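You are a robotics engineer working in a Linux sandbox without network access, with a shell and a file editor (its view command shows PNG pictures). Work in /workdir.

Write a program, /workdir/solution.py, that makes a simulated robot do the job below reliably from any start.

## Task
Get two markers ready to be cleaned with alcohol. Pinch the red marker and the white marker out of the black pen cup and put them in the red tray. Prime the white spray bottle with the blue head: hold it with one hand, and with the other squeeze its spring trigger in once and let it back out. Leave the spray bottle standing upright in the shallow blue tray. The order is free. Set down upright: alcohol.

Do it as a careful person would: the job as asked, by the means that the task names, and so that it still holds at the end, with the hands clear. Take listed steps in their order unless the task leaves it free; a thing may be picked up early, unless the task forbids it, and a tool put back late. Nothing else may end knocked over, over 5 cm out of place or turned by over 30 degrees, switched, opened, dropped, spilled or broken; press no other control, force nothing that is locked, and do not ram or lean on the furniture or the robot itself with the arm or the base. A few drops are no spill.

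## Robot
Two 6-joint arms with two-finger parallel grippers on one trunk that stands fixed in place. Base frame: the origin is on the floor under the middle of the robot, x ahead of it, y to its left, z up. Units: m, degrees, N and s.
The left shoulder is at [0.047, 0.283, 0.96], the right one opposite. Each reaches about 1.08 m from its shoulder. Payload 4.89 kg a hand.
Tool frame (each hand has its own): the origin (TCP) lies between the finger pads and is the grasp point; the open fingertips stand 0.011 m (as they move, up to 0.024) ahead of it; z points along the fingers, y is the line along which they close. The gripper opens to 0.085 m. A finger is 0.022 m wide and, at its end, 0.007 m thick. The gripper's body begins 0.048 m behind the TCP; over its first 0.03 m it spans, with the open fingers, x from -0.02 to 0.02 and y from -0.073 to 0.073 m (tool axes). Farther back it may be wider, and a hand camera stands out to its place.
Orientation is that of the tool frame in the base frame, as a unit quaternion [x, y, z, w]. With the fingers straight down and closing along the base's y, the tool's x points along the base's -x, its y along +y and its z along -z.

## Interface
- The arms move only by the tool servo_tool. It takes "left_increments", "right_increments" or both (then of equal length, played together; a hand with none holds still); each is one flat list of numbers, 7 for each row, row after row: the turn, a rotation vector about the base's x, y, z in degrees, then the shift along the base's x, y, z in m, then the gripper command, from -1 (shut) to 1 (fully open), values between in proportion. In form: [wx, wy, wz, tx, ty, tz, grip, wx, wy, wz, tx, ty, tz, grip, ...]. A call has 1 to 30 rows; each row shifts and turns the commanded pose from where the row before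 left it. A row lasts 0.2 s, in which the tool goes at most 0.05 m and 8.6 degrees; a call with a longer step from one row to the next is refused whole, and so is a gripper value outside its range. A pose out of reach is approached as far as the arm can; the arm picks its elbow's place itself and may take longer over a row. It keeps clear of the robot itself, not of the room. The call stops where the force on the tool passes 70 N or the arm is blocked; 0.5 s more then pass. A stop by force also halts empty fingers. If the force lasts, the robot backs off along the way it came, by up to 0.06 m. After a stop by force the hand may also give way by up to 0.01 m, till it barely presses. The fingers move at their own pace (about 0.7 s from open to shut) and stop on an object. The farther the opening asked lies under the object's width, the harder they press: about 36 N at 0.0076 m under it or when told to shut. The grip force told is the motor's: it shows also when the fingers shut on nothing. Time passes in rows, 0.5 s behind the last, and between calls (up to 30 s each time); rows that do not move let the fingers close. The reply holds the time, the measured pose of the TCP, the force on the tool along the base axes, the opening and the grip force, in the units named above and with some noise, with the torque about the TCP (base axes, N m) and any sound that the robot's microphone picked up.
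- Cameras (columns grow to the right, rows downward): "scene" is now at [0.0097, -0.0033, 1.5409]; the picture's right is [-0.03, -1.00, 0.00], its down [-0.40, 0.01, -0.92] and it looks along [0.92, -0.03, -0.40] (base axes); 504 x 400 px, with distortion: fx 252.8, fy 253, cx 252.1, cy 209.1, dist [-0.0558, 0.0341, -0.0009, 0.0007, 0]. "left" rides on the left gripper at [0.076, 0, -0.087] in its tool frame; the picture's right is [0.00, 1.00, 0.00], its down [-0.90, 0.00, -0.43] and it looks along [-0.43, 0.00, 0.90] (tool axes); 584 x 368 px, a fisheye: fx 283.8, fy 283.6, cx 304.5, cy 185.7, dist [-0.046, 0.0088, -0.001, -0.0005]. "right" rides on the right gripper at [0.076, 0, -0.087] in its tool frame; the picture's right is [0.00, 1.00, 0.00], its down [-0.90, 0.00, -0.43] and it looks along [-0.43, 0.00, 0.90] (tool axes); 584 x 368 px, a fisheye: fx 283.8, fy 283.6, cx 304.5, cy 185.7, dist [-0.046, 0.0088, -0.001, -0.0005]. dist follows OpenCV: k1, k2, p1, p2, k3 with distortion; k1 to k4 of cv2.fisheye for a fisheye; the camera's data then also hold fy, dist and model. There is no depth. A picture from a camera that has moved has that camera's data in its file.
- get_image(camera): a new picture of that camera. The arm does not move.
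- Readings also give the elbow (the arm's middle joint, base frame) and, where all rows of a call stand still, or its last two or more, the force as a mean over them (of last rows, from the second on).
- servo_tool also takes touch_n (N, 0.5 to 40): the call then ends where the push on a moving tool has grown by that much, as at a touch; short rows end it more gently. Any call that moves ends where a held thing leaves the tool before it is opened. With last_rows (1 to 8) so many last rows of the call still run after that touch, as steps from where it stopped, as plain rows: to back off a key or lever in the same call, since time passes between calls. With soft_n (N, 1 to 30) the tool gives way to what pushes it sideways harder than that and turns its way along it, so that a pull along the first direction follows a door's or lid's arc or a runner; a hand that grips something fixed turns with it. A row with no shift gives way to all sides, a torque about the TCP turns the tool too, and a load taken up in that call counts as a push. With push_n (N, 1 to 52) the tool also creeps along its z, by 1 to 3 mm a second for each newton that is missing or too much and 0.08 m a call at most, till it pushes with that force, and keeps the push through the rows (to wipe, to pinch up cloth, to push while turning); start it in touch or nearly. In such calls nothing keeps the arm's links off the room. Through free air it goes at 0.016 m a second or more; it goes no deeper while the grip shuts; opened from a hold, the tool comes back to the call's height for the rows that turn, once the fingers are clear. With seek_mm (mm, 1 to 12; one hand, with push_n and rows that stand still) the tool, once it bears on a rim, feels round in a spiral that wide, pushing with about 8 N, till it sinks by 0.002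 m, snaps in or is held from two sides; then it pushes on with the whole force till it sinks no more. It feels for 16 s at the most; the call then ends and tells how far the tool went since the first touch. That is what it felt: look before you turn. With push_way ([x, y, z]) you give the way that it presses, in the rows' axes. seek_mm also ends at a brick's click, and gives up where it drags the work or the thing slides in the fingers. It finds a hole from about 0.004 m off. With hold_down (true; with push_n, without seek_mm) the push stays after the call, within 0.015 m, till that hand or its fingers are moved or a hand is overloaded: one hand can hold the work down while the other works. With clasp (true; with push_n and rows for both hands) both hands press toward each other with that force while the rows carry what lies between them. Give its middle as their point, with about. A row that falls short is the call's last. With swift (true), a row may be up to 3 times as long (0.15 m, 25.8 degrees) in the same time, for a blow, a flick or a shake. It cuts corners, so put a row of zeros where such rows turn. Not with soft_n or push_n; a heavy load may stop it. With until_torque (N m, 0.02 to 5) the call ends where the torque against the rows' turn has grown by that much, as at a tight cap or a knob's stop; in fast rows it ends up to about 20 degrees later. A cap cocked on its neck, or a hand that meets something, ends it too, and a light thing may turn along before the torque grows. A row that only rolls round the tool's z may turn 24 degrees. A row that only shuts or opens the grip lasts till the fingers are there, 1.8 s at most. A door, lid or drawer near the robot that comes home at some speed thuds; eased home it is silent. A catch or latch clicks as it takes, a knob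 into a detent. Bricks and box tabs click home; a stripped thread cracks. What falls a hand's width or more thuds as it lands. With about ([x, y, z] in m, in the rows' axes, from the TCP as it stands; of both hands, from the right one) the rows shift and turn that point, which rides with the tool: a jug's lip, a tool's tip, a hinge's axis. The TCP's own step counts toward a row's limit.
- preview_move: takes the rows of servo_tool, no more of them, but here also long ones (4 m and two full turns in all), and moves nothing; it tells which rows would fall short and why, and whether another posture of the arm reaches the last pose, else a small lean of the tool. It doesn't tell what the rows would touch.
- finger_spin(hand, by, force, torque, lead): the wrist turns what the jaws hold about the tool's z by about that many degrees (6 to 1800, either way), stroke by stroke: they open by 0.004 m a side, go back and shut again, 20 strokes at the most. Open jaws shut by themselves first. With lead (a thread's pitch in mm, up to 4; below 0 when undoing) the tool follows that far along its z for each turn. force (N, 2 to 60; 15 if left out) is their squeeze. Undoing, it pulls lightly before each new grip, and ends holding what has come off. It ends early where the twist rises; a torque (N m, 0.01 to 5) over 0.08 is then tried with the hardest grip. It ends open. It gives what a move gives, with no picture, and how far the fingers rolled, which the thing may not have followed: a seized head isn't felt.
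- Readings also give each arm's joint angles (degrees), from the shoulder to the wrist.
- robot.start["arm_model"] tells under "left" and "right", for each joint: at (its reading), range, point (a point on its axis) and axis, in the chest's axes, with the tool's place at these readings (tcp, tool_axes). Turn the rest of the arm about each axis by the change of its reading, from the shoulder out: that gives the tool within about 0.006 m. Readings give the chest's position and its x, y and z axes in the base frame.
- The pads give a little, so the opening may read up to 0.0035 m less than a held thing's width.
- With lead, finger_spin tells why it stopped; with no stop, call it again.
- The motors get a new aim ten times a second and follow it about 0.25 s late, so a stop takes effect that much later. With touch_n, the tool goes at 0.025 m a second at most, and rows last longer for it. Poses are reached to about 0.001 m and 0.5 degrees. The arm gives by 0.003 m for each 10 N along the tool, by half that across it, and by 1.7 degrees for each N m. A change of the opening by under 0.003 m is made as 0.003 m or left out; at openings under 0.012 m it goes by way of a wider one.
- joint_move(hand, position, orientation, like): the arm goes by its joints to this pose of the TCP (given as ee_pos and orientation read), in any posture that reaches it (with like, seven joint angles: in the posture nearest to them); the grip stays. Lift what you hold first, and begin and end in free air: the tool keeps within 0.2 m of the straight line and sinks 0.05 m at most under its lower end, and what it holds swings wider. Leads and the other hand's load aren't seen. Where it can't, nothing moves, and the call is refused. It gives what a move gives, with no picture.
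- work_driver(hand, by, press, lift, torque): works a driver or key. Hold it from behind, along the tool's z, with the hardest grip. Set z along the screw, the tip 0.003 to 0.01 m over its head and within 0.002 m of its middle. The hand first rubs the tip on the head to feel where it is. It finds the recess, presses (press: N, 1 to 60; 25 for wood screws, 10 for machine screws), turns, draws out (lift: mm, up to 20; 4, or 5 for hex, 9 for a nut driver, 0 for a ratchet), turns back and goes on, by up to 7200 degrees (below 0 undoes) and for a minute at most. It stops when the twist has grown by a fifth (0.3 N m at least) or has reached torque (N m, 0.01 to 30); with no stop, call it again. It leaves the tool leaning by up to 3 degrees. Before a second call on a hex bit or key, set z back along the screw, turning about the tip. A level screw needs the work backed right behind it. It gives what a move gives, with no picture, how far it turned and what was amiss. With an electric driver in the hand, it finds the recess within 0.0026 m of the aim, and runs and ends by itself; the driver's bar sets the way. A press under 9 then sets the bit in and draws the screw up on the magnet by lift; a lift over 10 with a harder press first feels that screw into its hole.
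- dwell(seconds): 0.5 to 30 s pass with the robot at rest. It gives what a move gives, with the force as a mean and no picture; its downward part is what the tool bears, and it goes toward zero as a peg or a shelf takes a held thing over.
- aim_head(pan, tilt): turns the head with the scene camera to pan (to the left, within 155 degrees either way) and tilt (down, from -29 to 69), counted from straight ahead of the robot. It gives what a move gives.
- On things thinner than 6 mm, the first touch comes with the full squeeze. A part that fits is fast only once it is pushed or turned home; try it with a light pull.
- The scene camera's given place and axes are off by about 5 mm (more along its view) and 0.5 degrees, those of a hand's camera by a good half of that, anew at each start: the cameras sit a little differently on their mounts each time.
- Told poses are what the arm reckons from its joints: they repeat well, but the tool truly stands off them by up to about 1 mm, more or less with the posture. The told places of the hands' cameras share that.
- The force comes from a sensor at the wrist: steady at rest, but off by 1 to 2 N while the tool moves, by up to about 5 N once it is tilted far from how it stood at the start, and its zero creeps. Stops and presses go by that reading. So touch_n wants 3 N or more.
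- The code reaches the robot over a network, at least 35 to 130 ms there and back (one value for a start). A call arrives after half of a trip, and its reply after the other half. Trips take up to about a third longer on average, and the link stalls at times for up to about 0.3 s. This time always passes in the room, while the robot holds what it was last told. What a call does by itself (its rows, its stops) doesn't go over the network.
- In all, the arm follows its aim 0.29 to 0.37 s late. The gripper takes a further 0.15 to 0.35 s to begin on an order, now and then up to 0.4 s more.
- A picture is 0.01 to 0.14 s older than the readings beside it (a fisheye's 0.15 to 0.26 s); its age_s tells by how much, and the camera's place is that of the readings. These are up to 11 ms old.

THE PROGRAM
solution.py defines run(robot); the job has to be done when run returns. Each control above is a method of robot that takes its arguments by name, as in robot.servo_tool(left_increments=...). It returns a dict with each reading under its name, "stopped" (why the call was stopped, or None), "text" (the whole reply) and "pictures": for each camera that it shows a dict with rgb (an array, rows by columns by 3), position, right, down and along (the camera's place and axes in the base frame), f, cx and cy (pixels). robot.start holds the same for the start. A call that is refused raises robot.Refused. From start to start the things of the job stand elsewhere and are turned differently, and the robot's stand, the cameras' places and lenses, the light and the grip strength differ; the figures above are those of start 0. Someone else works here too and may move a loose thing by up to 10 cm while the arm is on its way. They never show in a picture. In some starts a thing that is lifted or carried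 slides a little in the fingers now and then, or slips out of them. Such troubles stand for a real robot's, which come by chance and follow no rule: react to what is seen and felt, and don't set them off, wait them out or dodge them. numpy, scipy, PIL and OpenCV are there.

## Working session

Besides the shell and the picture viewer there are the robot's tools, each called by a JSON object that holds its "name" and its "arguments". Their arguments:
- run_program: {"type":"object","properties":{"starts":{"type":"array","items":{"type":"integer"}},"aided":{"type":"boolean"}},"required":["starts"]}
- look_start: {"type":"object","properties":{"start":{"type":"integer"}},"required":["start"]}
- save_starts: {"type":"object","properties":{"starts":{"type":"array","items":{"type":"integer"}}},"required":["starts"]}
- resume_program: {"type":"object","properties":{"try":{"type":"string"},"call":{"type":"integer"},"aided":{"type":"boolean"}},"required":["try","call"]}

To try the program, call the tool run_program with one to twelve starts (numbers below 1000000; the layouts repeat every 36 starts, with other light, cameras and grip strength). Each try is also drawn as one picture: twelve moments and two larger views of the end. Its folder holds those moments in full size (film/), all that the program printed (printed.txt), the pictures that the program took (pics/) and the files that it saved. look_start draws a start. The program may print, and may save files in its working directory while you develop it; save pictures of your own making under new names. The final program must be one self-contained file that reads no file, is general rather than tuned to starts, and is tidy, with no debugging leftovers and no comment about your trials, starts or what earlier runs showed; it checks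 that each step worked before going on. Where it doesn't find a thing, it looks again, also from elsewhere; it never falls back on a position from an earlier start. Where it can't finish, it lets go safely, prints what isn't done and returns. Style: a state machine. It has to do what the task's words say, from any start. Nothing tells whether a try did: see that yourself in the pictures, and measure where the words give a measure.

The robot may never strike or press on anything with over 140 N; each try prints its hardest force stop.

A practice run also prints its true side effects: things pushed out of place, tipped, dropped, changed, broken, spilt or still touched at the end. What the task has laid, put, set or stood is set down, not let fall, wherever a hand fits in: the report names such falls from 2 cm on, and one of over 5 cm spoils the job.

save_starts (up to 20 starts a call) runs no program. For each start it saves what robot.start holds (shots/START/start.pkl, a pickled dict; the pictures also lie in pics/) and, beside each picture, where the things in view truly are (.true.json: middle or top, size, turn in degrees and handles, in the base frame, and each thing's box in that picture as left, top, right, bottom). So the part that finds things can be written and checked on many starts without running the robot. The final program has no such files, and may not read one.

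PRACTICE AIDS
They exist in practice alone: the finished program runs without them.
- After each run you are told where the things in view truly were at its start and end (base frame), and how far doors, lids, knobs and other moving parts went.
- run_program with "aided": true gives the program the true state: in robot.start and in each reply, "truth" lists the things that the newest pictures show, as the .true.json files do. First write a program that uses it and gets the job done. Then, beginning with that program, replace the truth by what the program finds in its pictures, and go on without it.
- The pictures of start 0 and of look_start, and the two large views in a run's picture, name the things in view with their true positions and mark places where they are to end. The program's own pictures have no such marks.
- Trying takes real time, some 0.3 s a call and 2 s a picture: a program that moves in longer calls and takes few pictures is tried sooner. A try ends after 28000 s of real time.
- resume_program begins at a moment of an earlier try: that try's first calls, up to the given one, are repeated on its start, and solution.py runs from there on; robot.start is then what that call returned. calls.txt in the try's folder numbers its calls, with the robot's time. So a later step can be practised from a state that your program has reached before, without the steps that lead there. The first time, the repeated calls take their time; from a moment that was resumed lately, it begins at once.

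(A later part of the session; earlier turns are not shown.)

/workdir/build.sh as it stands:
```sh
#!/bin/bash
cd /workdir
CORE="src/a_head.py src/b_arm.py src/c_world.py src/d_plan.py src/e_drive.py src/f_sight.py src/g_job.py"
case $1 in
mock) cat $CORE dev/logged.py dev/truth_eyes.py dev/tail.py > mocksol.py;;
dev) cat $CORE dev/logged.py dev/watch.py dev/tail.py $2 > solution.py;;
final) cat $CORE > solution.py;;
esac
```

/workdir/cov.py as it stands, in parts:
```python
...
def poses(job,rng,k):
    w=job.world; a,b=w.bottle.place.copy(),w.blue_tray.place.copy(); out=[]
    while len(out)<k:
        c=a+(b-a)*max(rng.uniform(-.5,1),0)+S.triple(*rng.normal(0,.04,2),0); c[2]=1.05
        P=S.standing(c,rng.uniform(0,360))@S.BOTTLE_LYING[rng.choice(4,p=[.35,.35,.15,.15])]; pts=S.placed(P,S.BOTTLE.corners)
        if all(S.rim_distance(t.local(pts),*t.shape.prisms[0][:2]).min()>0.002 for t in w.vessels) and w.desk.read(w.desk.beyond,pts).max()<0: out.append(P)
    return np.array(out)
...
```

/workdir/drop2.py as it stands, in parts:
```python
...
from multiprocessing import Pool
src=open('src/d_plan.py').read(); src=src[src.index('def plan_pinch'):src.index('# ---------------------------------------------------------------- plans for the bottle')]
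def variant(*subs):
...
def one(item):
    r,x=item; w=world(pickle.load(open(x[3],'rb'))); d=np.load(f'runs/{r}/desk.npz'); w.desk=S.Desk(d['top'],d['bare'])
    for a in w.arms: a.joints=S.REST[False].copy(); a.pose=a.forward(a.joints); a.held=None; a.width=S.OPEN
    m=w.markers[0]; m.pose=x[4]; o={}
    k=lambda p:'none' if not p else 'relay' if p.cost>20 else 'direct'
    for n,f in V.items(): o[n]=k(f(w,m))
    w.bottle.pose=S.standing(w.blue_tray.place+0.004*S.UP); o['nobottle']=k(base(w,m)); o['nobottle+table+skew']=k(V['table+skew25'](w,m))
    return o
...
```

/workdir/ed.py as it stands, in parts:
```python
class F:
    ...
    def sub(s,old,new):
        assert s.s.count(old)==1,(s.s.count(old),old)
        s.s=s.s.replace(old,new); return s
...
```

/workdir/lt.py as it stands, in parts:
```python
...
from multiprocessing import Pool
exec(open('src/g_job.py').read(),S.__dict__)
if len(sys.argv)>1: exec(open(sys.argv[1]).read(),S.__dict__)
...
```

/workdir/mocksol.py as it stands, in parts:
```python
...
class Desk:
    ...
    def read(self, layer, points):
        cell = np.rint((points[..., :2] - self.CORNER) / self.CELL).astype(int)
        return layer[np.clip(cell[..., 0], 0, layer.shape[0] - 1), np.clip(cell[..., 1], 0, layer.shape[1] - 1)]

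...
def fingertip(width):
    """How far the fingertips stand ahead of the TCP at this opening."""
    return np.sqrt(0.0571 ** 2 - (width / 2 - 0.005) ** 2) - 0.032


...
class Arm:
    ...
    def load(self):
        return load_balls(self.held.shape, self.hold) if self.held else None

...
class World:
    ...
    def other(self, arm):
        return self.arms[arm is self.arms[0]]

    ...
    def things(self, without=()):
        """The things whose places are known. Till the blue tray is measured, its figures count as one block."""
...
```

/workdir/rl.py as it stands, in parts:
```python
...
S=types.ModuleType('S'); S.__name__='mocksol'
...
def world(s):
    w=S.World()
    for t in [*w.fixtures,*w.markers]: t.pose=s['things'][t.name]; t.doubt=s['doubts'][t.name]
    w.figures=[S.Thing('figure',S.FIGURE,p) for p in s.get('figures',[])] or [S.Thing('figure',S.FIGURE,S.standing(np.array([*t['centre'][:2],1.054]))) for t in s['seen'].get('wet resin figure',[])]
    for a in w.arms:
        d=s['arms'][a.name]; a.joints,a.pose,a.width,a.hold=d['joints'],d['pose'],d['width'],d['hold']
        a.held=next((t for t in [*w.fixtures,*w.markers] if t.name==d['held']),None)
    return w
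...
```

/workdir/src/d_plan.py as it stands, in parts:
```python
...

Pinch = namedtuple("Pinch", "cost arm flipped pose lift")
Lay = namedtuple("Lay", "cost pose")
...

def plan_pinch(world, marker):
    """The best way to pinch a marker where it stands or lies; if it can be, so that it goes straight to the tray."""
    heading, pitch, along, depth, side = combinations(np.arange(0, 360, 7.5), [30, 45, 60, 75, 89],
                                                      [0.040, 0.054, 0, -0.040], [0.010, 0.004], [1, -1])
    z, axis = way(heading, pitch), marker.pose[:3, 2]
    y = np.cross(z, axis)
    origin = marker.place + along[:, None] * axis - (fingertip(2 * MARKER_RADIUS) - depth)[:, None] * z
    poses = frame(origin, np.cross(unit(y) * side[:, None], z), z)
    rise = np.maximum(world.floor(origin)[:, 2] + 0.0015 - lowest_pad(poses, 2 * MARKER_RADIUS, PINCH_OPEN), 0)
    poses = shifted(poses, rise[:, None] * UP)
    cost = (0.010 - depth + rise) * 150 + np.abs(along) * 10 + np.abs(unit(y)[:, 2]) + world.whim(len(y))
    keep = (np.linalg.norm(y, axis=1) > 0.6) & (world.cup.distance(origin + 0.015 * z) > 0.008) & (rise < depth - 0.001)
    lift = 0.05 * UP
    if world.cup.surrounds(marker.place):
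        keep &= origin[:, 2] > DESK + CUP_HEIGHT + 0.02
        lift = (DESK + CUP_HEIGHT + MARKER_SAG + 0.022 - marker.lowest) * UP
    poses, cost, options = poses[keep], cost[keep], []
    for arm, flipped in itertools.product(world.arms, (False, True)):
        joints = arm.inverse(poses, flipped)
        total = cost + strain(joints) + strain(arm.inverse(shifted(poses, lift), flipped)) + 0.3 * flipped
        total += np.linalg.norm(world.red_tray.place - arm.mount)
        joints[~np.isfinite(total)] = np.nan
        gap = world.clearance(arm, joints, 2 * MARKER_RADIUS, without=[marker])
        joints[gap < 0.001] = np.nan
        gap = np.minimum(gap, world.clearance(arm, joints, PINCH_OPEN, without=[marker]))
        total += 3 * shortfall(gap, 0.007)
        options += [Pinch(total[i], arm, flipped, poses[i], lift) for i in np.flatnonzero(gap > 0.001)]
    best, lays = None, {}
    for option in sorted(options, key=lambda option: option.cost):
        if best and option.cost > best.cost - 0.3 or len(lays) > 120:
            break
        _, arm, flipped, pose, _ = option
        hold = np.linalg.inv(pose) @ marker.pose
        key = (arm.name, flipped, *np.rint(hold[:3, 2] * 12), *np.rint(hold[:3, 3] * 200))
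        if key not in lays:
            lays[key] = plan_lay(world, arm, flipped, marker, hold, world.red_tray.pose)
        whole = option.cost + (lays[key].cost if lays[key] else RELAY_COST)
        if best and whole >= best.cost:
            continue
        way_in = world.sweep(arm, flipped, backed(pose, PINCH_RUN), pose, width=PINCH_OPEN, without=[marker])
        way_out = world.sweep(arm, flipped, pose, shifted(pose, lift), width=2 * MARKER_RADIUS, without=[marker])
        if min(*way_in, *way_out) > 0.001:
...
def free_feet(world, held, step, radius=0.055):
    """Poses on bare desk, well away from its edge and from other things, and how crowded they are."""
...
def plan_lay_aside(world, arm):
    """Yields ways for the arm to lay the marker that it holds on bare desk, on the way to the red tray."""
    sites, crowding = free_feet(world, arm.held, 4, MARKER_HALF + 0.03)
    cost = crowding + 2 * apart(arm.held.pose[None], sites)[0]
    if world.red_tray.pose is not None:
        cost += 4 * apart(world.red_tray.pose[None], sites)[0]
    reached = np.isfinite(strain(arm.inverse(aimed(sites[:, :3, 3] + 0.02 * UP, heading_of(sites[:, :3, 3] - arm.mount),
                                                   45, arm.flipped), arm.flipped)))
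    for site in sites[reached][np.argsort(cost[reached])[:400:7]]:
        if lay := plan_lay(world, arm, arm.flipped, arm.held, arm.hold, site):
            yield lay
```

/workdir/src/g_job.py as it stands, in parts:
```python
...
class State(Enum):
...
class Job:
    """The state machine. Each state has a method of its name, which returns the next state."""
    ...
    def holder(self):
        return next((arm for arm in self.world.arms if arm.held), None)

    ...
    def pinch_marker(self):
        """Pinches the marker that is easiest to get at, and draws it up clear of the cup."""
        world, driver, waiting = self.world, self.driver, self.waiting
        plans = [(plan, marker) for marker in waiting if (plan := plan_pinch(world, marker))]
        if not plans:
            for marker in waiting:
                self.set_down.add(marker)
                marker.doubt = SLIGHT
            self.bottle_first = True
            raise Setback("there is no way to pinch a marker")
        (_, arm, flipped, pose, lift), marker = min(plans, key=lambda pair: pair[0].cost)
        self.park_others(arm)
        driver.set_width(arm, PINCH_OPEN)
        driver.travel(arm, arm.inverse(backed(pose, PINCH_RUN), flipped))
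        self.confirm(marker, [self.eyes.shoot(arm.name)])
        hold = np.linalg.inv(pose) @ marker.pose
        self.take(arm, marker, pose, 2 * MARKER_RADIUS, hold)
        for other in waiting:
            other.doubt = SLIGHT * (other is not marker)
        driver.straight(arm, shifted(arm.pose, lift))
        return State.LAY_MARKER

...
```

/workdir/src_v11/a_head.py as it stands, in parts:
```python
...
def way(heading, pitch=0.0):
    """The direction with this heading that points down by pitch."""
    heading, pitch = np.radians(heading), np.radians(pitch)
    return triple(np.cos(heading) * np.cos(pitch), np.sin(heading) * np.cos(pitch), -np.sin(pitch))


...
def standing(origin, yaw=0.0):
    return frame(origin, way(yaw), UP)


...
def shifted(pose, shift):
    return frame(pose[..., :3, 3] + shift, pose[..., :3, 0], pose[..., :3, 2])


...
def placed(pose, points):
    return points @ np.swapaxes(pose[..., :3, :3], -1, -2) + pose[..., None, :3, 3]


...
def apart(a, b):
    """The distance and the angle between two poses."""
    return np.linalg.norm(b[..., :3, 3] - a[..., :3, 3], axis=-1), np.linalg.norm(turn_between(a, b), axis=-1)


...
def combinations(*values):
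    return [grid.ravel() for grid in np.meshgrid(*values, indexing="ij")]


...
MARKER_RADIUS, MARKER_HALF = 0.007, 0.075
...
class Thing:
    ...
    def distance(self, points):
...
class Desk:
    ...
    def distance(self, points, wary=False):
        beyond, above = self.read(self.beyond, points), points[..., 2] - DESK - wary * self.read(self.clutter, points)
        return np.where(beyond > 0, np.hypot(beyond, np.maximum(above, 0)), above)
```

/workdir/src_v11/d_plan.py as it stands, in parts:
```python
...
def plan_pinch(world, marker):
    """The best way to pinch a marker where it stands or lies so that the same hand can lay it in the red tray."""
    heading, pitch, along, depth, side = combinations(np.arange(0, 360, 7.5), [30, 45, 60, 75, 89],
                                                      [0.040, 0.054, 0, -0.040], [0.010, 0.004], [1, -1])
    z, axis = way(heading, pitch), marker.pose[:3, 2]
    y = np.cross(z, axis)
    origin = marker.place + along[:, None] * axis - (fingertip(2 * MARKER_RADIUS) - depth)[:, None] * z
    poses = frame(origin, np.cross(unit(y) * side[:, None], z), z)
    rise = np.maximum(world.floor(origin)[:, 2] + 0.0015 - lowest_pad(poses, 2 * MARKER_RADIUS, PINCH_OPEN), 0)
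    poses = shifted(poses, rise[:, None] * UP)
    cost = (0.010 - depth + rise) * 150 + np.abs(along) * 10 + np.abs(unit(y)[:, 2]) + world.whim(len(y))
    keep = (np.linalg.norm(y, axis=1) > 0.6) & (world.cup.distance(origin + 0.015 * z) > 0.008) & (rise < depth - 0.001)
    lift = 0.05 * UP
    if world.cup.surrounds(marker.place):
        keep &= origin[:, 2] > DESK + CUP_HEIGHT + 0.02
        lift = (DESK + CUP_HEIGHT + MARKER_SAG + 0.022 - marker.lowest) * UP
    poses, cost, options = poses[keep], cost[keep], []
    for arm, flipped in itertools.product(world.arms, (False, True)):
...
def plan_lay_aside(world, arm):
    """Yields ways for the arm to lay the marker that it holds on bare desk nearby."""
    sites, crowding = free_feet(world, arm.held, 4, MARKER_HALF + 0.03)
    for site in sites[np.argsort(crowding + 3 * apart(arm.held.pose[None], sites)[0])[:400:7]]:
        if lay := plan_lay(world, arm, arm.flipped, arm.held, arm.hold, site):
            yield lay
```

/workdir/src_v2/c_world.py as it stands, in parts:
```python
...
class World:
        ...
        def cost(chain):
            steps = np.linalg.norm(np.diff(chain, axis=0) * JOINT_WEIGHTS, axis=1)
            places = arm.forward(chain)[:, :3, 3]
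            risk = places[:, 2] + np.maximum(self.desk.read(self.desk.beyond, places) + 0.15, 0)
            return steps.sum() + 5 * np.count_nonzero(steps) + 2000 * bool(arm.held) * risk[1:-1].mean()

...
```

```bash
cd /workdir && cp src_v11/d_plan.py src/d_plan.py && python3 - <<'E'
from ed import F
with F('src/d_plan.py') as f:
    f.sub('''"cost arm flipped pose lift")''','''"cost arm flipped pose hold lift")''')
    f.sub('''    """The best way to pinch a marker where it stands or lies so that the same hand can lay it in the red tray."""
    heading, pitch, along, depth, side = combinations(np.arange(0, 360, 7.5), [30, 45, 60, 75, 89],
                                                      [0.040, 0.054, 0, -0.040], [0.010, 0.004], [1, -1])
    z, axis = way(heading, pitch), marker.pose[:3, 2]
    y = np.cross(z, axis)
    origin = marker.place + along[:, None] * axis - (fingertip(2 * MARKER_RADIUS) - depth)[:, None] * z
''','''    """The best way to pinch a marker where it stands or lies so that the same hand can lay it in the red tray."""
    stations = list(marker_stations(world, marker))
    heading, pitch, station, depth, side = combinations(np.arange(0, 360, 7.5), [30, 45, 60, 75, 89],
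                                                        range(len(stations)), [0.010, 0.004], [1, -1])
    extra, points, pinched = (np.array(column)[station.astype(int)] for column in zip(*stations))
    z = way(heading, pitch)
    y = np.cross(z, pinched[:, :3, 2])
    origin = points - (fingertip(2 * MARKER_RADIUS) - depth)[:, None] * z
''')
    f.sub("* 150 + np.abs(along) * 10 + np.abs","* 150 + extra + np.abs")
    f.sub('''    poses, cost, options = poses[keep], cost[keep], []
''','''    poses, holds, cost, options = poses[keep], np.linalg.inv(poses[keep]) @ pinched[keep], cost[keep], []
''')
    f.sub("poses[i], lift) for i","poses[i], holds[i], lift) for i")
    f.sub('''        _, arm, flipped, pose, _ = option
        hold = np.linalg.inv(pose) @ marker.pose
''','''        _, arm, flipped, pose, hold, _ = option
''')
    f.sub('''def plan_pinch(world, marker):
''','''def marker_stations(world, marker):
    """Yields points on a marker where it may be pinched, as (cost, point, the marker's pose once it is pinched).

    A marker that lies free may be pinched askew: the fingers swing it round as they shut.
    """
    for along, skew in itertools.product((0.040, 0.054, 0, -0.040, -0.054), (0, 25, -25)):
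        point = marker.place + along * marker.pose[:3, 2]
        pose = standing(point, skew) @ shifted(marker.pose, -point)
        centres = placed(pose, marker.shape.load[:, :3])
        free = all(other.distance(centres).min() > MARKER_RADIUS + 0.003 for other in world.things([marker]))
        if not skew or free and abs(pose[2, 2]) < 0.05:
            yield 10 * abs(along) + abs(skew) / 8, point, pose


def plan_pinch(world, marker):
''')
    f.sub('''on bare desk nearby."""
    sites, crowding = free_feet(world, arm.held, 4, MARKER_HALF + 0.03)
    for site in sites[np.argsort(crowding + 3 * apart(arm.held.pose[None], sites)[0])[:400:7]]:
''','''on bare desk, on the way to the red tray."""
    sites, crowding = free_feet(world, arm.held, 4, MARKER_HALF + 0.03)
    detour = sum(apart(thing.pose[None], sites)[0] for thing in (arm.held, world.red_tray))
    for site in sites[np.argsort(crowding + 3 * detour)[:400:7]]:
''')
with F('src/g_job.py') as f:
    f.sub("(_, arm, flipped, pose, lift), marker","(_, arm, flipped, pose, hold, lift), marker")
    f.sub('''        hold = np.linalg.inv(pose) @ marker.pose
''','')
E
grep -n "^def combinations" -A4 src/a_head.py; grep -n "^def standing" -A4 src/a_head.py; grep -n "^def shifted" -A6 src/a_head.py; OMP_NUM_THREADS=1 OPENBLAS_NUM_THREADS=1 timeout 570 python3 drop.py
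```

```text
104:def combinations(*values):
105-    return [grid.ravel() for grid in np.meshgrid(*values, indexing="ij")]
106-
107-
108-def balls(xs, ys, zs, radius):
60:def standing(origin, yaw=0.0):
61-    return frame(origin, way(yaw), UP)
62-
63-
64-def aimed(origin, heading, pitch, camera_up):
75:def shifted(pose, shift):
76-    return frame(pose[..., :3, 3] + shift, pose[..., :3, 0], pose[..., :3, 2])
77-
78-
79-def backed(pose, distance):
80-    return shifted(pose, -distance * pose[..., :3, 2])
81-
24 Counter({'direct': 697, 'none': 23})
```

```bash
cd /workdir && python3 - <<'E'
s=open('drop2.py').read()
a=s.index('src=open'); b=s.index('def one')
s=s[:a]+'''src=open('src/d_plan.py').read(); src=src[src.index('def marker_stations'):src.index('# ---------------------------------------------------------------- plans for the bottle')]
def variant(*subs):
    t=src
    for a,b in subs: assert a in t,a; t=t.replace(a,b)
    ns=dict(S.__dict__); exec(t,ns); return ns['plan_pinch']
base=variant()
K=("(0, 25, -25)","(0, 14, -14, 28, -28)"); P=("[30, 45, 60, 75, 89]","[18, 30, 45, 60, 75, 89]"); A=("(0.040, 0.054, 0, -0.040, -0.054)","(0.040, 0.054, 0.064, 0, -0.040, -0.054, -0.064)"); L=("len(lays) > 120","len(lays) > 400")
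V={'skews':variant(K),'pitch':variant(P),'along':variant(A),'lays':variant(L),'skews+pitch':variant(K,P),'all':variant(K,P,A,L),'narrow':variant(K,("PINCH_OPEN","0.032"))}
'''+s[b:].replace("o['nobottle+table+skew']=k(V['table+skew25'](w,m))","o['nobottle+skews']=k(V['skews'](w,m)); o['nobottle+all']=k(V['all'](w,m))")
s+="    print([(x[1],x[2]) for (r,x),o in zip(bad,R) if o['nobottle+skews']=='none'])\n"
open('drop2.py','w').write(s)
E
OMP_NUM_THREADS=1 OPENBLAS_NUM_THREADS=1 timeout 500 python3 drop2.py
```

```text
skews {'none': 21, 'direct': 2}
pitch {'none': 23}
along {'none': 16, 'direct': 7}
lays {'none': 23}
skews+pitch {'none': 21, 'direct': 2}
all {'none': 15, 'direct': 8}
narrow {'none': 16, 'direct': 7}
nobottle {'direct': 9, 'none': 14}
nobottle+skews {'direct': 11, 'none': 12}
nobottle+all {'direct': 14, 'none': 9}
[([0.87, 0.06], 0.001), ([0.63, 0.5], 0.016), ([0.99, 0.16], 0.05), ([0.88, 0.0], 0.004), ([0.91, 0.05], 0.011), ([0.93, 0.3], 0.006), ([0.86, 0.31], 0.001), ([0.85, 0.11], 0.011), ([0.93, 0.54], 0.013), ([0.87, 0.09], 0.003), ([0.8, 0.01], 0.011), ([0.69, 0.3], 0.011)]
```

```bash
cd /workdir && python3 - <<'E'
from ed import F
with F('src/d_plan.py') as f:
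    f.sub('''    for along, skew in itertools.product((0.040, 0.054, 0, -0.040, -0.054), (0, 25, -25)):
        point = marker.place + along * marker.pose[:3, 2]
''','''    for along, skew in itertools.product((0, 0.040, -0.040, 0.054, -0.054, 0.064, -0.064), (0, 25, -25)):
        point = marker.place + along * marker.pose[:3, 2]
''')
    f.sub("yield 10 * abs(along) + abs(skew) / 8, point, pose","yield 10 * abs(along) + 3 * (abs(along) > 0.06) + abs(skew) / 8, point, pose")
E
cat > dev/skew.py <<'E'

_stations, _choose, _lay = marker_stations, Job.choose, Job.lay_marker
def marker_stations(world, marker):
    lies = abs(marker.pose[2, 2]) < 0.05
    for cost, point, pose in _stations(world, marker):
        skew = apart(pose, marker.pose)[1] > 5
        far = np.linalg.norm(point - marker.place) > 0.06
        yield cost + 12 * lies * ((not skew) + (far != (marker is world.markers[0]))), point, pose
def _chosen(s):
    state = _choose(s)
    if state is State.TAKE_BOTTLE: raise SystemExit
    return state
def _laid(s):
    done = s.__dict__.setdefault("aside", set())
    if s.holder.held not in done:
        done.add(s.holder.held)
        return State.PUT_ASIDE
    return _lay(s)
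Job.choose, Job.lay_marker = _chosen, _laid
_run = run
def run(robot):
    try: _run(robot)
    except SystemExit: pass
E
./build.sh mock; bash all.sh >/dev/null; bash show.sh | grep -c OK; ./build.sh dev dev/skew.py
```

```text
36
```

{"name": "run_program", "arguments": {"starts": [196,199,187,202], "aided": true}}

```text
start 196: the program ran to its end; ended at 534 s after 193 calls; force stops 0; side effects: none; picture: runs/057_start196/film.png
truly, at the start (base frame, m): alcohol sprayer middle [0.683, 0.094, 1.156], turned -23.0 degrees; alcohol sprayer trigger middle [0.656, 0.105, 1.217], turned to -0.0 degrees (shut 0.0, open 20.0); marker pen middle [0.824, 0.18, 1.129], turned 0.0 degrees; red tray middle [0.671, 0.449, 1.067], turned -78.0 degrees; marker pen middle [0.803, 0.192, 1.129], turned 0.0 degrees
truly, at the end (base frame, m): alcohol sprayer middle [0.683, 0.094, 1.156], turned -23.0 degrees; alcohol sprayer trigger middle [0.656, 0.105, 1.217], turned to -0.0 degrees (shut 0.0, open 20.0); drip tray top [0.851, -0.426, 1.054], turned -31.0 degrees; marker pen middle [0.689, 0.452, 1.061], turned -167.0 degrees; red tray middle [0.671, 0.449, 1.067], turned -78.0 degrees; marker pen middle [0.654, 0.448, 1.061], turned 11.0 degrees; pen cup middle [0.81, 0.18, 1.097], turned 0.0 degrees; tape roll middle [1.0, 0.15, 1.062], turned 0.0 degrees; marker pen middle [1.05, 0.175, 1.057], turned 0.0 degrees
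truly, parts that move: alcohol sprayer trigger turns from 0 (shut) to 20 (open) degrees: -0 at the start, -0 to -0 on the way, -0 at the end
PINCH_MARKER: the white marker slipped out of the left hand

start 199: the program ran to its end; ended at 462 s after 169 calls; force stops 0; side effects: none; picture: runs/057_start199/film.png
truly, at the start (base frame, m): alcohol sprayer middle [1.007, -0.018, 1.156], turned -131.0 degrees; alcohol sprayer trigger middle [1.027, 0.005, 1.217], turned to -0.0 degrees (shut 0.0, open 20.0); drip tray top [0.772, -0.464, 1.054], turned -105.0 degrees; marker pen middle [0.874, 0.13, 1.129], turned 0.0 degrees; red tray middle [0.834, 0.388, 1.067], turned 44.0 degrees; marker pen middle [0.853, 0.142, 1.129], turned 0.0 degrees
truly, at the end (base frame, m): alcohol sprayer middle [1.007, -0.018, 1.156], turned -131.0 degrees; drip tray top [0.772, -0.464, 1.054], turned -105.0 degrees; marker pen middle [0.811, 0.41, 1.061], turned 133.0 degrees; red tray middle [0.834, 0.388, 1.067], turned 44.0 degrees; marker pen middle [0.861, 0.367, 1.061], turned 134.0 degrees; pen cup middle [0.86, 0.13, 1.097], turned 0.0 degrees; tape roll middle [1.05, 0.1, 1.062], turned 0.0 degrees; marker pen middle [1.1, 0.125, 1.057], turned 0.0 degrees
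truly, parts that move: alcohol sprayer trigger turns from 0 (shut) to 20 (open) degrees: -0 at the start, -0 to -0 on the way, -0 at the end

start 187: the program ran to its end; ended at 476 s after 173 calls; force stops 0; side effects: none; picture: runs/057_start187/film.png
truly, at the start (base frame, m): alcohol sprayer middle [0.89, -0.069, 1.156], turned 74.0 degrees; alcohol sprayer trigger middle [0.882, -0.098, 1.217], turned to -0.0 degrees (shut 0.0, open 20.0); drip tray top [0.95, -0.278, 1.054], turned 125.0 degrees; marker pen middle [0.774, 0.13, 1.129], turned 0.0 degrees; red tray middle [0.687, 0.404, 1.067], turned -30.0 degrees; marker pen middle [0.753, 0.142, 1.129], turned 0.0 degrees; pen cup middle [0.76, 0.13, 1.097], turned 0.0 degrees
truly, at the end (base frame, m): alcohol sprayer middle [0.89, -0.069, 1.156], turned 74.0 degrees; alcohol sprayer trigger middle [0.882, -0.098, 1.217], turned to -0.0 degrees (shut 0.0, open 20.0); drip tray top [0.95, -0.278, 1.054], turned 125.0 degrees; marker pen middle [0.696, 0.423, 1.061], turned 58.0 degrees; red tray middle [0.687, 0.404, 1.067], turned -30.0 degrees; marker pen middle [0.679, 0.385, 1.061], turned -121.0 degrees; pen cup middle [0.76, 0.13, 1.097], turned 0.0 degrees; tape roll middle [0.95, 0.1, 1.062], turned 0.0 degrees; marker pen middle [1.0, 0.125, 1.057], turned 0.0 degrees
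truly, parts that move: alcohol sprayer trigger turns from 0 (shut) to 20 (open) degrees: -0 at the start, -0 to -0 on the way, -0 at the end

start 202: the program ran to its end; ended at 473 s after 170 calls; force stops 0; side effects: none; picture: runs/057_start202/film.png
truly, at the start (base frame, m): alcohol sprayer middle [0.96, -0.013, 1.156], turned 46.0 degrees; alcohol sprayer trigger middle [0.939, -0.034, 1.217], turned to -0.0 degrees (shut 0.0, open 20.0); drip tray top [0.818, -0.358, 1.054], turned -86.0 degrees; marker pen middle [0.824, 0.18, 1.129], turned 0.0 degrees; red tray middle [0.833, 0.41, 1.067], turned 33.0 degrees; marker pen middle [0.803, 0.192, 1.129], turned 0.0 degrees
truly, at the end (base frame, m): alcohol sprayer middle [0.96, -0.013, 1.156], turned 46.0 degrees; alcohol sprayer trigger middle [0.939, -0.034, 1.217], turned to -0.0 degrees (shut 0.0, open 20.0); drip tray top [0.818, -0.358, 1.054], turned -86.0 degrees; marker pen middle [0.815, 0.432, 1.061], turned -54.0 degrees; red tray middle [0.833, 0.41, 1.067], turned 33.0 degrees; marker pen middle [0.853, 0.386, 1.061], turned -57.0 degrees; pen cup middle [0.81, 0.18, 1.097], turned 0.0 degrees; tape roll middle [1.0, 0.15, 1.062], turned 0.0 degrees; marker pen middle [1.05, 0.175, 1.057], turned 0.0 degrees
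truly, parts that move: alcohol sprayer trigger turns from 0 (shut) to 20 (open) degrees: -0 at the start, -0 to -0 on the way, -0 at the end
```

```bash
cd /workdir && for s in 196 199 187 202; do echo "--- $s"; awk '/^== pinch_marker/{n++} n>0' runs/057_start$s/log.txt | grep "^== pinch_marker\|\* hold\|SETBACK\|\* measure .* marker" | sed 's/dist \[[^]]*\]//; s/z\[[^]]*\] y[-0-9]*//' | cut -c1-130; done | head -70; grep -B12 -A3 "SETBACK" runs/057_start196/log.txt | cut -c1-200 | head -24
```

```text
--- 196
== pinch_marker
  * hold slide 0 here 0.73 slid 0.72 swung 0.73  white marker [0.803, 0.191, 1.266]  - ERR [0, -1, 0] off 1
  * measure white marker [0.882, 0.42, 1.057]  0.76/1.00 ERR [0, -1, 0] off 1
  * measure red marker [0.825, 0.178, 1.129]  0.77/0.69 ERR [1, -2, 0] off 2
== pinch_marker
  * hold slide 0 here 0.82 slid 0.82 swung 0.83  red marker [0.824, 0.179, 1.266]  - ERR [0, 0, -1] off 1
  * measure white marker [0.882, 0.42, 1.057]  0.77/1.00 ERR [0, -1, 0] off 1
  * measure red marker [0.922, 0.05, 1.057]  0.75/1.00 ERR [1, -1, 0] off 1
== pinch_marker
  * hold slide 0 here 0.64 slid 0.63 swung 0.64  red marker [0.688, 0.45, 1.116]  - ERR [-1, -1, 2] off 2
  * measure white marker [0.882, 0.42, 1.057]  0.78/1.00 ERR [0, -1, 0] off 1
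  * measure red marker [0.69, 0.45, 1.061]  0.53/1.00 ERR [1, -2, 0] off 3
== pinch_marker
SETBACK the white marker slipped out of the left hand
  * measure white marker [0.863, 0.435, 1.057]  0.75/1.00 ERR [1, -2, 0] off 2
== pinch_marker
  * hold slide 0 here 0.83 slid 0.83 swung 0.83  white marker [0.655, 0.443, 1.117]  - ERR [1, -5, 0] off 5
  * measure white marker [0.655, 0.447, 1.061]  0.83/1.00 ERR [1, -1, 0] off 2
--- 199
== pinch_marker
  * hold slide 0 here 0.60 slid 0.60 swung 0.60  white marker [0.854, 0.141, 1.266]  - ERR [1, -1, -1] off 1
  * measure white marker [0.705, 0.217, 1.057]  0.78/1.00 ERR [-1, 0, 0] off 1
  * measure red marker [0.873, 0.129, 1.129]  0.80/0.63 ERR [-1, -1, 0] off 2
== pinch_marker
  * hold slide 0 here 0.84 slid 0.83 swung 0.83  red marker [0.874, 0.128, 1.266]  - ERR [0, 0, -1] off 1
  * measure white marker [0.706, 0.216, 1.057]  0.76/1.00 ERR [0, -1, 0] off 1
  * measure red marker [0.717, 0.058, 1.057]  0.73/1.00 ERR [1, -1, 0] off 1
== pinch_marker
  * hold slide 0 here 0.58 slid 0.61 swung 0.61  red marker [0.813, 0.41, 1.116]  - ERR [2, 1, 2] off 3
  * measure white marker [0.705, 0.216, 1.057]  0.77/1.00 ERR [-1, -1, 0] off 1
  * measure red marker [0.812, 0.409, 1.061]  0.42/0.95 ERR [1, -1, 0] off 1
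== pinch_marker
  * hold slide 0 here 0.64 slid 0.65 swung 0.67  white marker [0.857, 0.363, 1.116]  - ERR [-4, -4, 0] off 5
  * measure white marker [0.862, 0.367, 1.061]  0.84/0.96 ERR [1, 0, 0] off 1
--- 187
== pinch_marker
  * hold slide 0 here 0.55 slid 0.54 swung 0.55  white marker [0.751, 0.142, 1.267]  - ERR [-2, 1, 0] off 2
  * measure white marker [0.599, 0.248, 1.057]  0.67/1.00 ERR [-2, 0, 0] off 2
  * measure red marker [0.775, 0.127, 1.129]  0.81/0.56 ERR [1, -3, 0] off 3
== pinch_marker
  * hold slide 0 here 0.82 slid 0.82 swung 0.82  red marker [0.776, 0.127, 1.267]  - ERR [2, 0, 0] off 2
  * measure white marker [0.6, 0.248, 1.057]  0.68/1.00 ERR [-1, 0, 0] off 1
  * measure red marker [0.941, 0.336, 1.057]  0.70/1.00 ERR [-1, 0, 0] off 1
== pinch_marker
  * hold slide 0 here 0.47 slid 0.45 swung 0.46  red marker [0.697, 0.423, 1.116]  - ERR [2, -1, 3] off 3
  * measure white marker [0.6, 0.249, 1.057]  0.68/1.00 ERR [-1, 1, 0] off 1
  * measure red marker [0.694, 0.423, 1.061]  0.43/1.00 ERR [-2, 0, 0] off 2
== pinch_marker
  * hold slide 0 here 0.85 slid 0.85 swung 0.86  white marker [0.677, 0.39, 1.116]  - ERR [-2, 1, -1] off 2
  * measure white marker [0.678, 0.386, 1.061]  0.88/1.00 ERR [-1, 1, 0] off 2
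--- 202
== pinch_marker
  * hold slide 0 here 0.72 slid 0.72 swung 0.72  white marker [0.804, 0.191, 1.265]  - ERR [1, -1, -1] off 2
  * measure white marker [0.664, 0.307, 1.057]  0.70/1.00 ERR [1, -1, 0] off 1
  * measure red marker [0.824, 0.178, 1.129]  0.71/0.69 ERR [0, -2, 0] off 2
== pinch_marker
  * hold slide 0 here 0.75 slid 0.75 swung 0.75  red marker [0.823, 0.178, 1.266]  - ERR [-1, -1, 0] off 1
  * measure white marker [0.664, 0.307, 1.057]  0.69/1.00 ERR [1, -1, 0] off 1
  * measure red marker [0.681, 0.147, 1.057]  0.74/1.00 ERR [2, -2, 0] off 2
== pinch_marker
  * hold slide 0 here 0.58 slid 0.56 swung 0.56  red marker [0.817, 0.434, 1.116]  - ERR [2, 2, 0] off 3
  * measure white marker [0.665, 0.307, 1.057]  0.73/1.00 ERR [2, -1, 0] off 2
  * measure red marker [0.818, 0.431, 1.061]  0.51/0.95 ERR [3, -2, 0] off 3
== pinch_marker
  * hold slide 0 here 0.75 slid 0.73 swung 0.77  white marker [0.85, 0.384, 1.116]  - ERR [-3, -2, 0] off 3
  * measure white marker [0.851, 0.384, 1.061]  0.77/0.96 ERR [-2, -2, 0] off 3
== pinch_marker
  [147] servo_tool t=414.7 [('l', 7)] L[0.6169, 0.4094, 1.2067] 0.04/0.1 R[0.3371, -0.3553, 1.4578] 0.0851/0.0 
  [148] servo_tool t=420.4 [('l', 25)] L[0.8373, 0.3766, 1.1479] 0.04/0.0 R[0.3371, -0.3553, 1.4578] 0.0851/0.0 
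  [149] get_image left
  * moved? white marker False 0.87/0.89 d1
  [150] servo_tool t=424.3 [('l', 15)] L[0.8377, 0.3749, 1.0773] 0.04/0.0 R[0.3372, -0.3553, 1.4577] 0.0851/0.1 
  [151] servo_tool t=427.0 [('l', 7)] L[0.8377, 0.3753, 1.0774] 0.014/40.6 R[0.3372, -0.3553, 1.4578] 0.0851/0.1 
        marker pe [0.861, 0.439, 1.057] y-20.0 t90 
  [152] servo_tool t=429.2 [('l', 8)] L[0.8373, 0.3748, 1.1277] 0.0/31.4 R[0.3372, -0.3553, 1.4578] 0.0851/0.0 stopped in row 8 (left hand): the held thing left the tool
        marker pe [0.862, 0.437, 1.057] y-21.0 t89  | HOLD [4, 2, 50] F[-0.1, -0.3, 0.1]
  [153] dwell t=431.4 [] L[0.8373, 0.3749, 1.1277] 0.0/31.5 R[0.3372, -0.3553, 1.4578] 0.0851/0.1 
        HOLD [4, 2, 50] F[0.0, -0.4, 0.1]
SETBACK the white marker slipped out of the left hand
   LAST t: 431.4 / left_ee_pos: [0.8373, 0.3749, 1.1277] / left_orientation: [0.822, 0.57, -0.008, 0.001] / left_wrist_force: [0.0, -0.4, 0.1] / left_mean force: [-0.05, -0.35, -0.06] / left_moment: [
   cpu 0.5
== recover
```

```bash
cd /workdir && ./build.sh final && awk 'length>120' solution.py | wc -l && python3 -m pyflakes solution.py 2>/dev/null | head; rm -rf src_v12 && cp -r src src_v12 && cp solution.py final_v12.py
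```

```text
0
```

{"name": "run_program", "arguments": {"starts": [196,205,206,207,208,209,211,212,213,214,215,232]}}

```text
start 196: the program ran to its end; ended at 650 s after 222 calls; force stops 0; side effects: none; picture: runs/058_start196/film.png
truly, at the start (base frame, m): alcohol sprayer middle [0.683, 0.094, 1.156], turned -23.0 degrees; alcohol sprayer trigger middle [0.656, 0.105, 1.217], turned to -0.0 degrees (shut 0.0, open 20.0); marker pen middle [0.824, 0.18, 1.129], turned 0.0 degrees; red tray middle [0.671, 0.449, 1.067], turned -78.0 degrees; marker pen middle [0.803, 0.192, 1.129], turned 0.0 degrees
truly, at the end (base frame, m): alcohol sprayer middle [0.836, -0.428, 1.16], turned 50.0 degrees; alcohol sprayer trigger middle [0.817, -0.451, 1.221], turned to -0.0 degrees (shut 0.0, open 20.0); drip tray top [0.851, -0.426, 1.054], turned -31.0 degrees; marker pen middle [0.694, 0.453, 1.061], turned -167.0 degrees; red tray middle [0.671, 0.449, 1.067], turned -78.0 degrees; marker pen middle [0.651, 0.443, 1.061], turned -169.0 degrees
truly, parts that move: alcohol sprayer trigger turns from 0 (shut) to 20 (open) degrees: -0 at the start, -0 to 20 on the way, -0 at the end
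Both markers lie in the red tray, and the primed spray bottle stands in the blue tray.

start 205: the program ran to its end; ended at 523 s after 182 calls; force stops 0; side effects: none; picture: runs/058_start205/film.png
truly, at the start (base frame, m): alcohol sprayer middle [0.78, -0.178, 1.156], turned -112.0 degrees; alcohol sprayer trigger middle [0.791, -0.151, 1.217], turned to -0.0 degrees (shut 0.0, open 20.0); drip tray top [0.8, -0.379, 1.054], turned -87.0 degrees; marker pen middle [0.774, 0.13, 1.129], turned 0.0 degrees; red tray middle [0.707, 0.391, 1.067], turned 134.0 degrees; marker pen middle [0.753, 0.142, 1.129], turned 0.0 degrees
truly, at the end (base frame, m): alcohol sprayer middle [0.807, -0.369, 1.16], turned -177.0 degrees; alcohol sprayer trigger middle [0.837, -0.367, 1.221], turned to -0.0 degrees (shut 0.0, open 20.0); drip tray top [0.8, -0.379, 1.054], turned -87.0 degrees; marker pen middle [0.723, 0.407, 1.061], turned -138.0 degrees; red tray middle [0.707, 0.391, 1.067], turned 134.0 degrees; marker pen middle [0.695, 0.379, 1.061], turned -137.0 degrees
truly, parts that move: alcohol sprayer trigger turns from 0 (shut) to 20 (open) degrees: -0 at the start, -0 to 20 on the way, -0 at the end
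Both markers lie in the red tray, and the primed spray bottle stands in the blue tray.

start 206: the program ran to its end; ended at 594 s after 208 calls; force stops 0; side effects: none; picture: runs/058_start206/film.png
truly, at the start (base frame, m): alcohol sprayer middle [0.942, -0.104, 1.156], turned -41.0 degrees; alcohol sprayer trigger middle [0.919, -0.085, 1.217], turned to -0.0 degrees (shut 0.0, open 20.0); drip tray top [0.977, -0.3, 1.054], turned -143.0 degrees; marker pen middle [0.874, 0.08, 1.129], turned 0.0 degrees; red tray middle [0.859, 0.366, 1.067], turned -105.0 degrees; marker pen middle [0.853, 0.092, 1.129], turned 0.0 degrees
truly, at the end (base frame, m): alcohol sprayer middle [0.982, -0.287, 1.16], turned -60.0 degrees; alcohol sprayer trigger middle [0.967, -0.261, 1.221], turned to -0.0 degrees (shut 0.0, open 20.0); drip tray top [0.977, -0.3, 1.054], turned -143.0 degrees; marker pen middle [0.88, 0.361, 1.061], turned 171.0 degrees; red tray middle [0.859, 0.366, 1.067], turned -105.0 degrees; marker pen middle [0.842, 0.371, 1.061], turned -17.0 degrees
truly, parts that move: alcohol sprayer trigger turns from 0 (shut) to 20 (open) degrees: -0 at the start, -0 to 20 on the way, -0 at the end
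Both markers lie in the red tray, and the primed spray bottle stands in the blue tray.

start 207: the program ran to its end; ended at 528 s after 183 calls; force stops 0; side effects: none; picture: runs/058_start207/film.png
truly, at the start (base frame, m): alcohol sprayer middle [0.994, -0.221, 1.156], turned -72.0 degrees; alcohol sprayer trigger middle [0.985, -0.193, 1.217], turned to -0.0 degrees (shut 0.0, open 20.0); drip tray top [0.675, -0.125, 1.054], turned 42.0 degrees; marker pen middle [0.824, 0.13, 1.129], turned 0.0 degrees; red tray middle [0.61, 0.336, 1.067], turned 51.0 degrees; marker pen middle [0.803, 0.142, 1.129], turned 0.0 degrees
truly, at the end (base frame, m): alcohol sprayer middle [0.662, -0.125, 1.16], turned -48.0 degrees; alcohol sprayer trigger middle [0.642, -0.103, 1.221], turned to -0.0 degrees (shut 0.0, open 20.0); drip tray top [0.675, -0.125, 1.054], turned 42.0 degrees; marker pen middle [0.592, 0.351, 1.061], turned 144.0 degrees; red tray middle [0.61, 0.336, 1.067], turned 51.0 degrees; marker pen middle [0.623, 0.326, 1.061], turned -40.0 degrees
truly, parts that move: alcohol sprayer trigger turns from 0 (shut) to 20 (open) degrees: -0 at the start, -0 to 20 on the way, -0 at the end
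Both markers lie in the red tray, and the primed spray bottle stands in the blue tray.

start 208: the program ran to its end; ended at 548 s after 184 calls; force stops 0; side effects: none; picture: runs/058_start208/film.png
truly, at the start (base frame, m): alcohol sprayer middle [1.02, -0.145, 1.156], turned -78.0 degrees; drip tray top [0.69, -0.309, 1.054], turned 138.0 degrees; marker pen middle [0.774, 0.13, 1.129], turned 0.0 degrees; red tray middle [0.852, 0.509, 1.067], turned 111.0 degrees; marker pen middle [0.753, 0.142, 1.129], turned 0.0 degrees; wet resin figure middle [0.66, -0.282, 1.08], turned -42.0 degrees; drip tray middle [0.69, -0.309, 1.062], turned 138.0 degrees
truly, at the end (base frame, m): alcohol sprayer middle [0.702, -0.313, 1.16], turned -139.0 degrees; alcohol sprayer trigger middle [0.725, -0.293, 1.221], turned to -0.0 degrees (shut 0.0, open 20.0); drip tray top [0.69, -0.309, 1.054], turned 138.0 degrees; marker pen middle [0.864, 0.516, 1.061], turned 22.0 degrees; red tray middle [0.852, 0.509, 1.067], turned 111.0 degrees; marker pen middle [0.832, 0.502, 1.061], turned -161.0 degrees
truly, parts that move: alcohol sprayer trigger turns from 0 (shut) to 20 (open) degrees: -0 at the start, -0 to 20 on the way, -0 at the end
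Both markers lie in the red tray, and the primed spray bottle stands in the blue tray.

start 209: the program ran to its end; ended at 522 s after 179 calls; force stops 0; side effects: none; picture: runs/058_start209/film.png
truly, at the start (base frame, m): alcohol sprayer middle [0.762, -0.055, 1.156], turned 142.0 degrees; alcohol sprayer trigger middle [0.786, -0.073, 1.217], turned to -0.0 degrees (shut 0.0, open 20.0); drip tray top [0.928, -0.327, 1.054], turned -133.0 degrees; marker pen middle [0.774, 0.18, 1.129], turned 0.0 degrees; red tray middle [0.649, 0.497, 1.067], turned -50.0 degrees; marker pen middle [0.753, 0.192, 1.129], turned 0.0 degrees; pen cup middle [0.76, 0.18, 1.097], turned 0.0 degrees
truly, at the end (base frame, m): alcohol sprayer middle [0.941, -0.326, 1.16], turned 123.0 degrees; alcohol sprayer trigger middle [0.957, -0.351, 1.221], turned to -0.0 degrees (shut 0.0, open 20.0); drip tray top [0.928, -0.327, 1.054], turned -133.0 degrees; marker pen middle [0.663, 0.507, 1.061], turned -136.0 degrees; red tray middle [0.649, 0.497, 1.067], turned -50.0 degrees; marker pen middle [0.632, 0.483, 1.061], turned -140.0 degrees
truly, parts that move: alcohol sprayer trigger turns from 0 (shut) to 20 (open) degrees: -0 at the start, -0 to 20 on the way, -0 at the end
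Both markers lie in the red tray, and the primed spray bottle stands in the blue tray.

start 211: the program ran to its end; ended at 423 s after 154 calls; force stops 0; side effects: none; picture: runs/058_start211/film.png
truly, at the start (base frame, m): alcohol sprayer middle [0.885, -0.135, 1.156], turned 178.0 degrees; drip tray top [0.807, -0.311, 1.054], turned 74.0 degrees; marker pen middle [0.824, 0.13, 1.129], turned 0.0 degrees; red tray middle [0.874, 0.364, 1.067], turned -136.0 degrees; marker pen middle [0.803, 0.142, 1.129], turned 0.0 degrees
truly, at the end (base frame, m): alcohol sprayer middle [0.811, -0.323, 1.16], turned 164.0 degrees; alcohol sprayer trigger middle [0.84, -0.332, 1.221], turned to -0.0 degrees (shut 0.0, open 20.0); drip tray top [0.807, -0.311, 1.054], turned 74.0 degrees; marker pen middle [0.886, 0.348, 1.061], turned -48.0 degrees; red tray middle [0.874, 0.364, 1.067], turned -136.0 degrees; marker pen middle [0.861, 0.375, 1.061], turned -47.0 degrees
truly, parts that move: alcohol sprayer trigger turns from 0 (shut) to 20 (open) degrees: -0 at the start, -0 to 20 on the way, -0 at the end
Both markers lie in the red tray, and the primed spray bottle stands in the blue tray.

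start 212: the program ran to its end; ended at 454 s after 151 calls; force stops 0; side effects: none; picture: runs/058_start212/film.png
truly, at the start (base frame, m): alcohol sprayer middle [0.676, -0.159, 1.156], turned -121.0 degrees; alcohol sprayer trigger middle [0.691, -0.133, 1.217], turned to -0.0 degrees (shut 0.0, open 20.0); drip tray top [0.784, -0.477, 1.054], turned -52.0 degrees; marker pen middle [0.774, 0.08, 1.129], turned 0.0 degrees; red tray middle [0.797, 0.379, 1.067], turned -107.0 degrees; marker pen middle [0.753, 0.092, 1.129], turned 0.0 degrees; pen cup middle [0.76, 0.08, 1.097], turned 0.0 degrees
truly, at the end (base frame, m): alcohol sprayer middle [0.787, -0.465, 1.16], turned -150.0 degrees; alcohol sprayer trigger middle [0.812, -0.45, 1.221], turned to -0.0 degrees (shut 0.0, open 20.0); drip tray top [0.784, -0.477, 1.054], turned -53.0 degrees; marker pen middle [0.817, 0.373, 1.061], turned -19.0 degrees; red tray middle [0.797, 0.379, 1.067], turned -107.0 degrees; marker pen middle [0.782, 0.383, 1.061], turned -18.0 degrees
truly, parts that move: alcohol sprayer trigger turns from 0 (shut) to 20 (open) degrees: -0 at the start, -0 to 20 on the way, -0 at the end
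Both markers lie in the red tray, and the primed spray bottle stands in the blue tray.

start 213: the program ran to its end; ended at 588 s after 203 calls; force stops 0; side effects: none; picture: runs/058_start213/film.png
truly, at the start (base frame, m): alcohol sprayer middle [0.995, -0.18, 1.156], turned 87.0 degrees; alcohol sprayer trigger middle [0.993, -0.21, 1.217], turned to -0.0 degrees (shut 0.0, open 20.0); drip tray top [0.693, -0.291, 1.054], turned -129.0 degrees; marker pen middle [0.824, 0.13, 1.129], turned 0.0 degrees; red tray middle [1.006, 0.425, 1.067], turned 61.0 degrees; marker pen middle [0.803, 0.142, 1.129], turned 0.0 degrees; wet resin figure middle [0.668, -0.322, 1.08], turned 51.0 degrees; drip tray middle [0.693, -0.291, 1.062], turned -129.0 degrees; wet resin figure middle [0.731, -0.244, 1.08], turned 51.0 degrees
truly, at the end (base frame, m): alcohol sprayer middle [0.704, -0.287, 1.16], turned 133.0 degrees; alcohol sprayer trigger middle [0.725, -0.308, 1.221], turned to -0.0 degrees (shut 0.0, open 20.0); drip tray top [0.693, -0.291, 1.054], turned -129.0 degrees; marker pen middle [0.999, 0.433, 1.061], turned -53.0 degrees; red tray middle [1.006, 0.425, 1.067], turned 61.0 degrees; marker pen middle [1.004, 0.398, 1.061], turned -53.0 degrees
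truly, parts that move: alcohol sprayer trigger turns from 0 (shut) to 20 (open) degrees: -0 at the start, -0 to 20 on the way, -0 at the end
TAKE_BOTTLE: the fingers shut at 0.071 m, which is not the spray bottle
Both markers lie in the red tray, and the primed spray bottle stands in the blue tray.

start 214: the program ran to its end; ended at 716 s after 245 calls; force stops 0; side effects: none; picture: runs/058_start214/film.png
truly, at the start (base frame, m): alcohol sprayer middle [0.854, -0.179, 1.156], turned 22.0 degrees; alcohol sprayer trigger middle [0.827, -0.191, 1.217], turned to -0.0 degrees (shut 0.0, open 20.0); marker pen middle [0.874, 0.18, 1.129], turned 0.0 degrees; red tray middle [0.747, 0.445, 1.067], turned -152.0 degrees; marker pen middle [0.853, 0.192, 1.129], turned 0.0 degrees
truly, at the end (base frame, m): alcohol sprayer middle [0.9, -0.431, 1.16], turned -109.0 degrees; alcohol sprayer trigger middle [0.909, -0.403, 1.221], turned to -0.0 degrees (shut 0.0, open 20.0); drip tray top [0.909, -0.443, 1.054], turned -19.0 degrees; marker pen middle [0.758, 0.426, 1.061], turned -63.0 degrees; red tray middle [0.747, 0.445, 1.067], turned -152.0 degrees; marker pen middle [0.74, 0.459, 1.061], turned -62.0 degrees
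truly, parts that move: alcohol sprayer trigger turns from 0 (shut) to 20 (open) degrees: -0 at the start, -0 to 20 on the way, -0 at the end
PRIME_BOTTLE: the spray bottle slipped out of the right hand
Both markers lie in the red tray, and the primed spray bottle stands in the blue tray.

start 215: the program ran to its end; ended at 555 s after 185 calls; force stops 0; side effects: none; picture: runs/058_start215/film.png
truly, at the start (base frame, m): alcohol sprayer middle [0.991, -0.094, 1.156], turned -64.0 degrees; alcohol sprayer trigger middle [0.978, -0.067, 1.217], turned to -0.0 degrees (shut 0.0, open 20.0); drip tray top [0.597, -0.298, 1.054], turned -153.0 degrees; marker pen middle [0.774, 0.18, 1.129], turned 0.0 degrees; red tray middle [0.809, 0.522, 1.067], turned -98.0 degrees; marker pen middle [0.753, 0.192, 1.129], turned 0.0 degrees; wet resin figure middle [0.561, -0.316, 1.08], turned 27.0 degrees; drip tray middle [0.597, -0.298, 1.062], turned -153.0 degrees; wet resin figure middle [0.651, -0.271, 1.08], turned 27.0 degrees
truly, at the end (base frame, m): alcohol sprayer middle [0.601, -0.287, 1.16], turned -63.0 degrees; alcohol sprayer trigger middle [0.588, -0.26, 1.221], turned to -0.0 degrees (shut 0.0, open 20.0); drip tray top [0.597, -0.298, 1.054], turned -153.0 degrees; marker pen middle [0.826, 0.517, 1.061], turned 173.0 degrees; red tray middle [0.809, 0.522, 1.067], turned -98.0 degrees; marker pen middle [0.791, 0.523, 1.061], turned -10.0 degrees; wet resin figure middle [0.561, -0.316, 1.08], turned 27.0 degrees
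truly, parts that move: alcohol sprayer trigger turns from 0 (shut) to 20 (open) degrees: -0 at the start, -0 to 20 on the way, -0 at the end
Both markers lie in the red tray, and the primed spray bottle stands in the blue tray.

start 232: the program ran to its end; ended at 1166 s after 365 calls; force stops 0; side effects: none; picture: runs/058_start232/film.png
truly, at the start (base frame, m): alcohol sprayer middle [0.683, 0.094, 1.156], turned -23.0 degrees; alcohol sprayer trigger middle [0.656, 0.105, 1.217], turned to -0.0 degrees (shut 0.0, open 20.0); marker pen middle [0.824, 0.18, 1.129], turned 0.0 degrees; red tray middle [0.671, 0.449, 1.067], turned -78.0 degrees; marker pen middle [0.803, 0.192, 1.129], turned 0.0 degrees
truly, at the end (base frame, m): alcohol sprayer middle [0.85, -0.412, 1.16], turned 44.0 degrees; alcohol sprayer trigger middle [0.828, -0.433, 1.221], turned to -0.0 degrees (shut 0.0, open 20.0); drip tray top [0.851, -0.426, 1.054], turned -31.0 degrees; marker pen middle [0.686, 0.45, 1.061], turned -35.0 degrees; red tray middle [0.671, 0.449, 1.067], turned -78.0 degrees; marker pen middle [0.65, 0.446, 1.061], turned -170.0 degrees
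truly, parts that move: alcohol sprayer trigger turns from 0 (shut) to 20 (open) degrees: -0 at the start, -0 to 20 on the way, -0 at the end
PUT_ASIDE: the spray bottle slipped out of the left hand
PUT_ASIDE: the spray bottle slipped out of the right hand
PUT_ASIDE: the spray bottle slipped out of the right hand
Both markers lie in the red tray, and the primed spray bottle stands in the blue tray.
```

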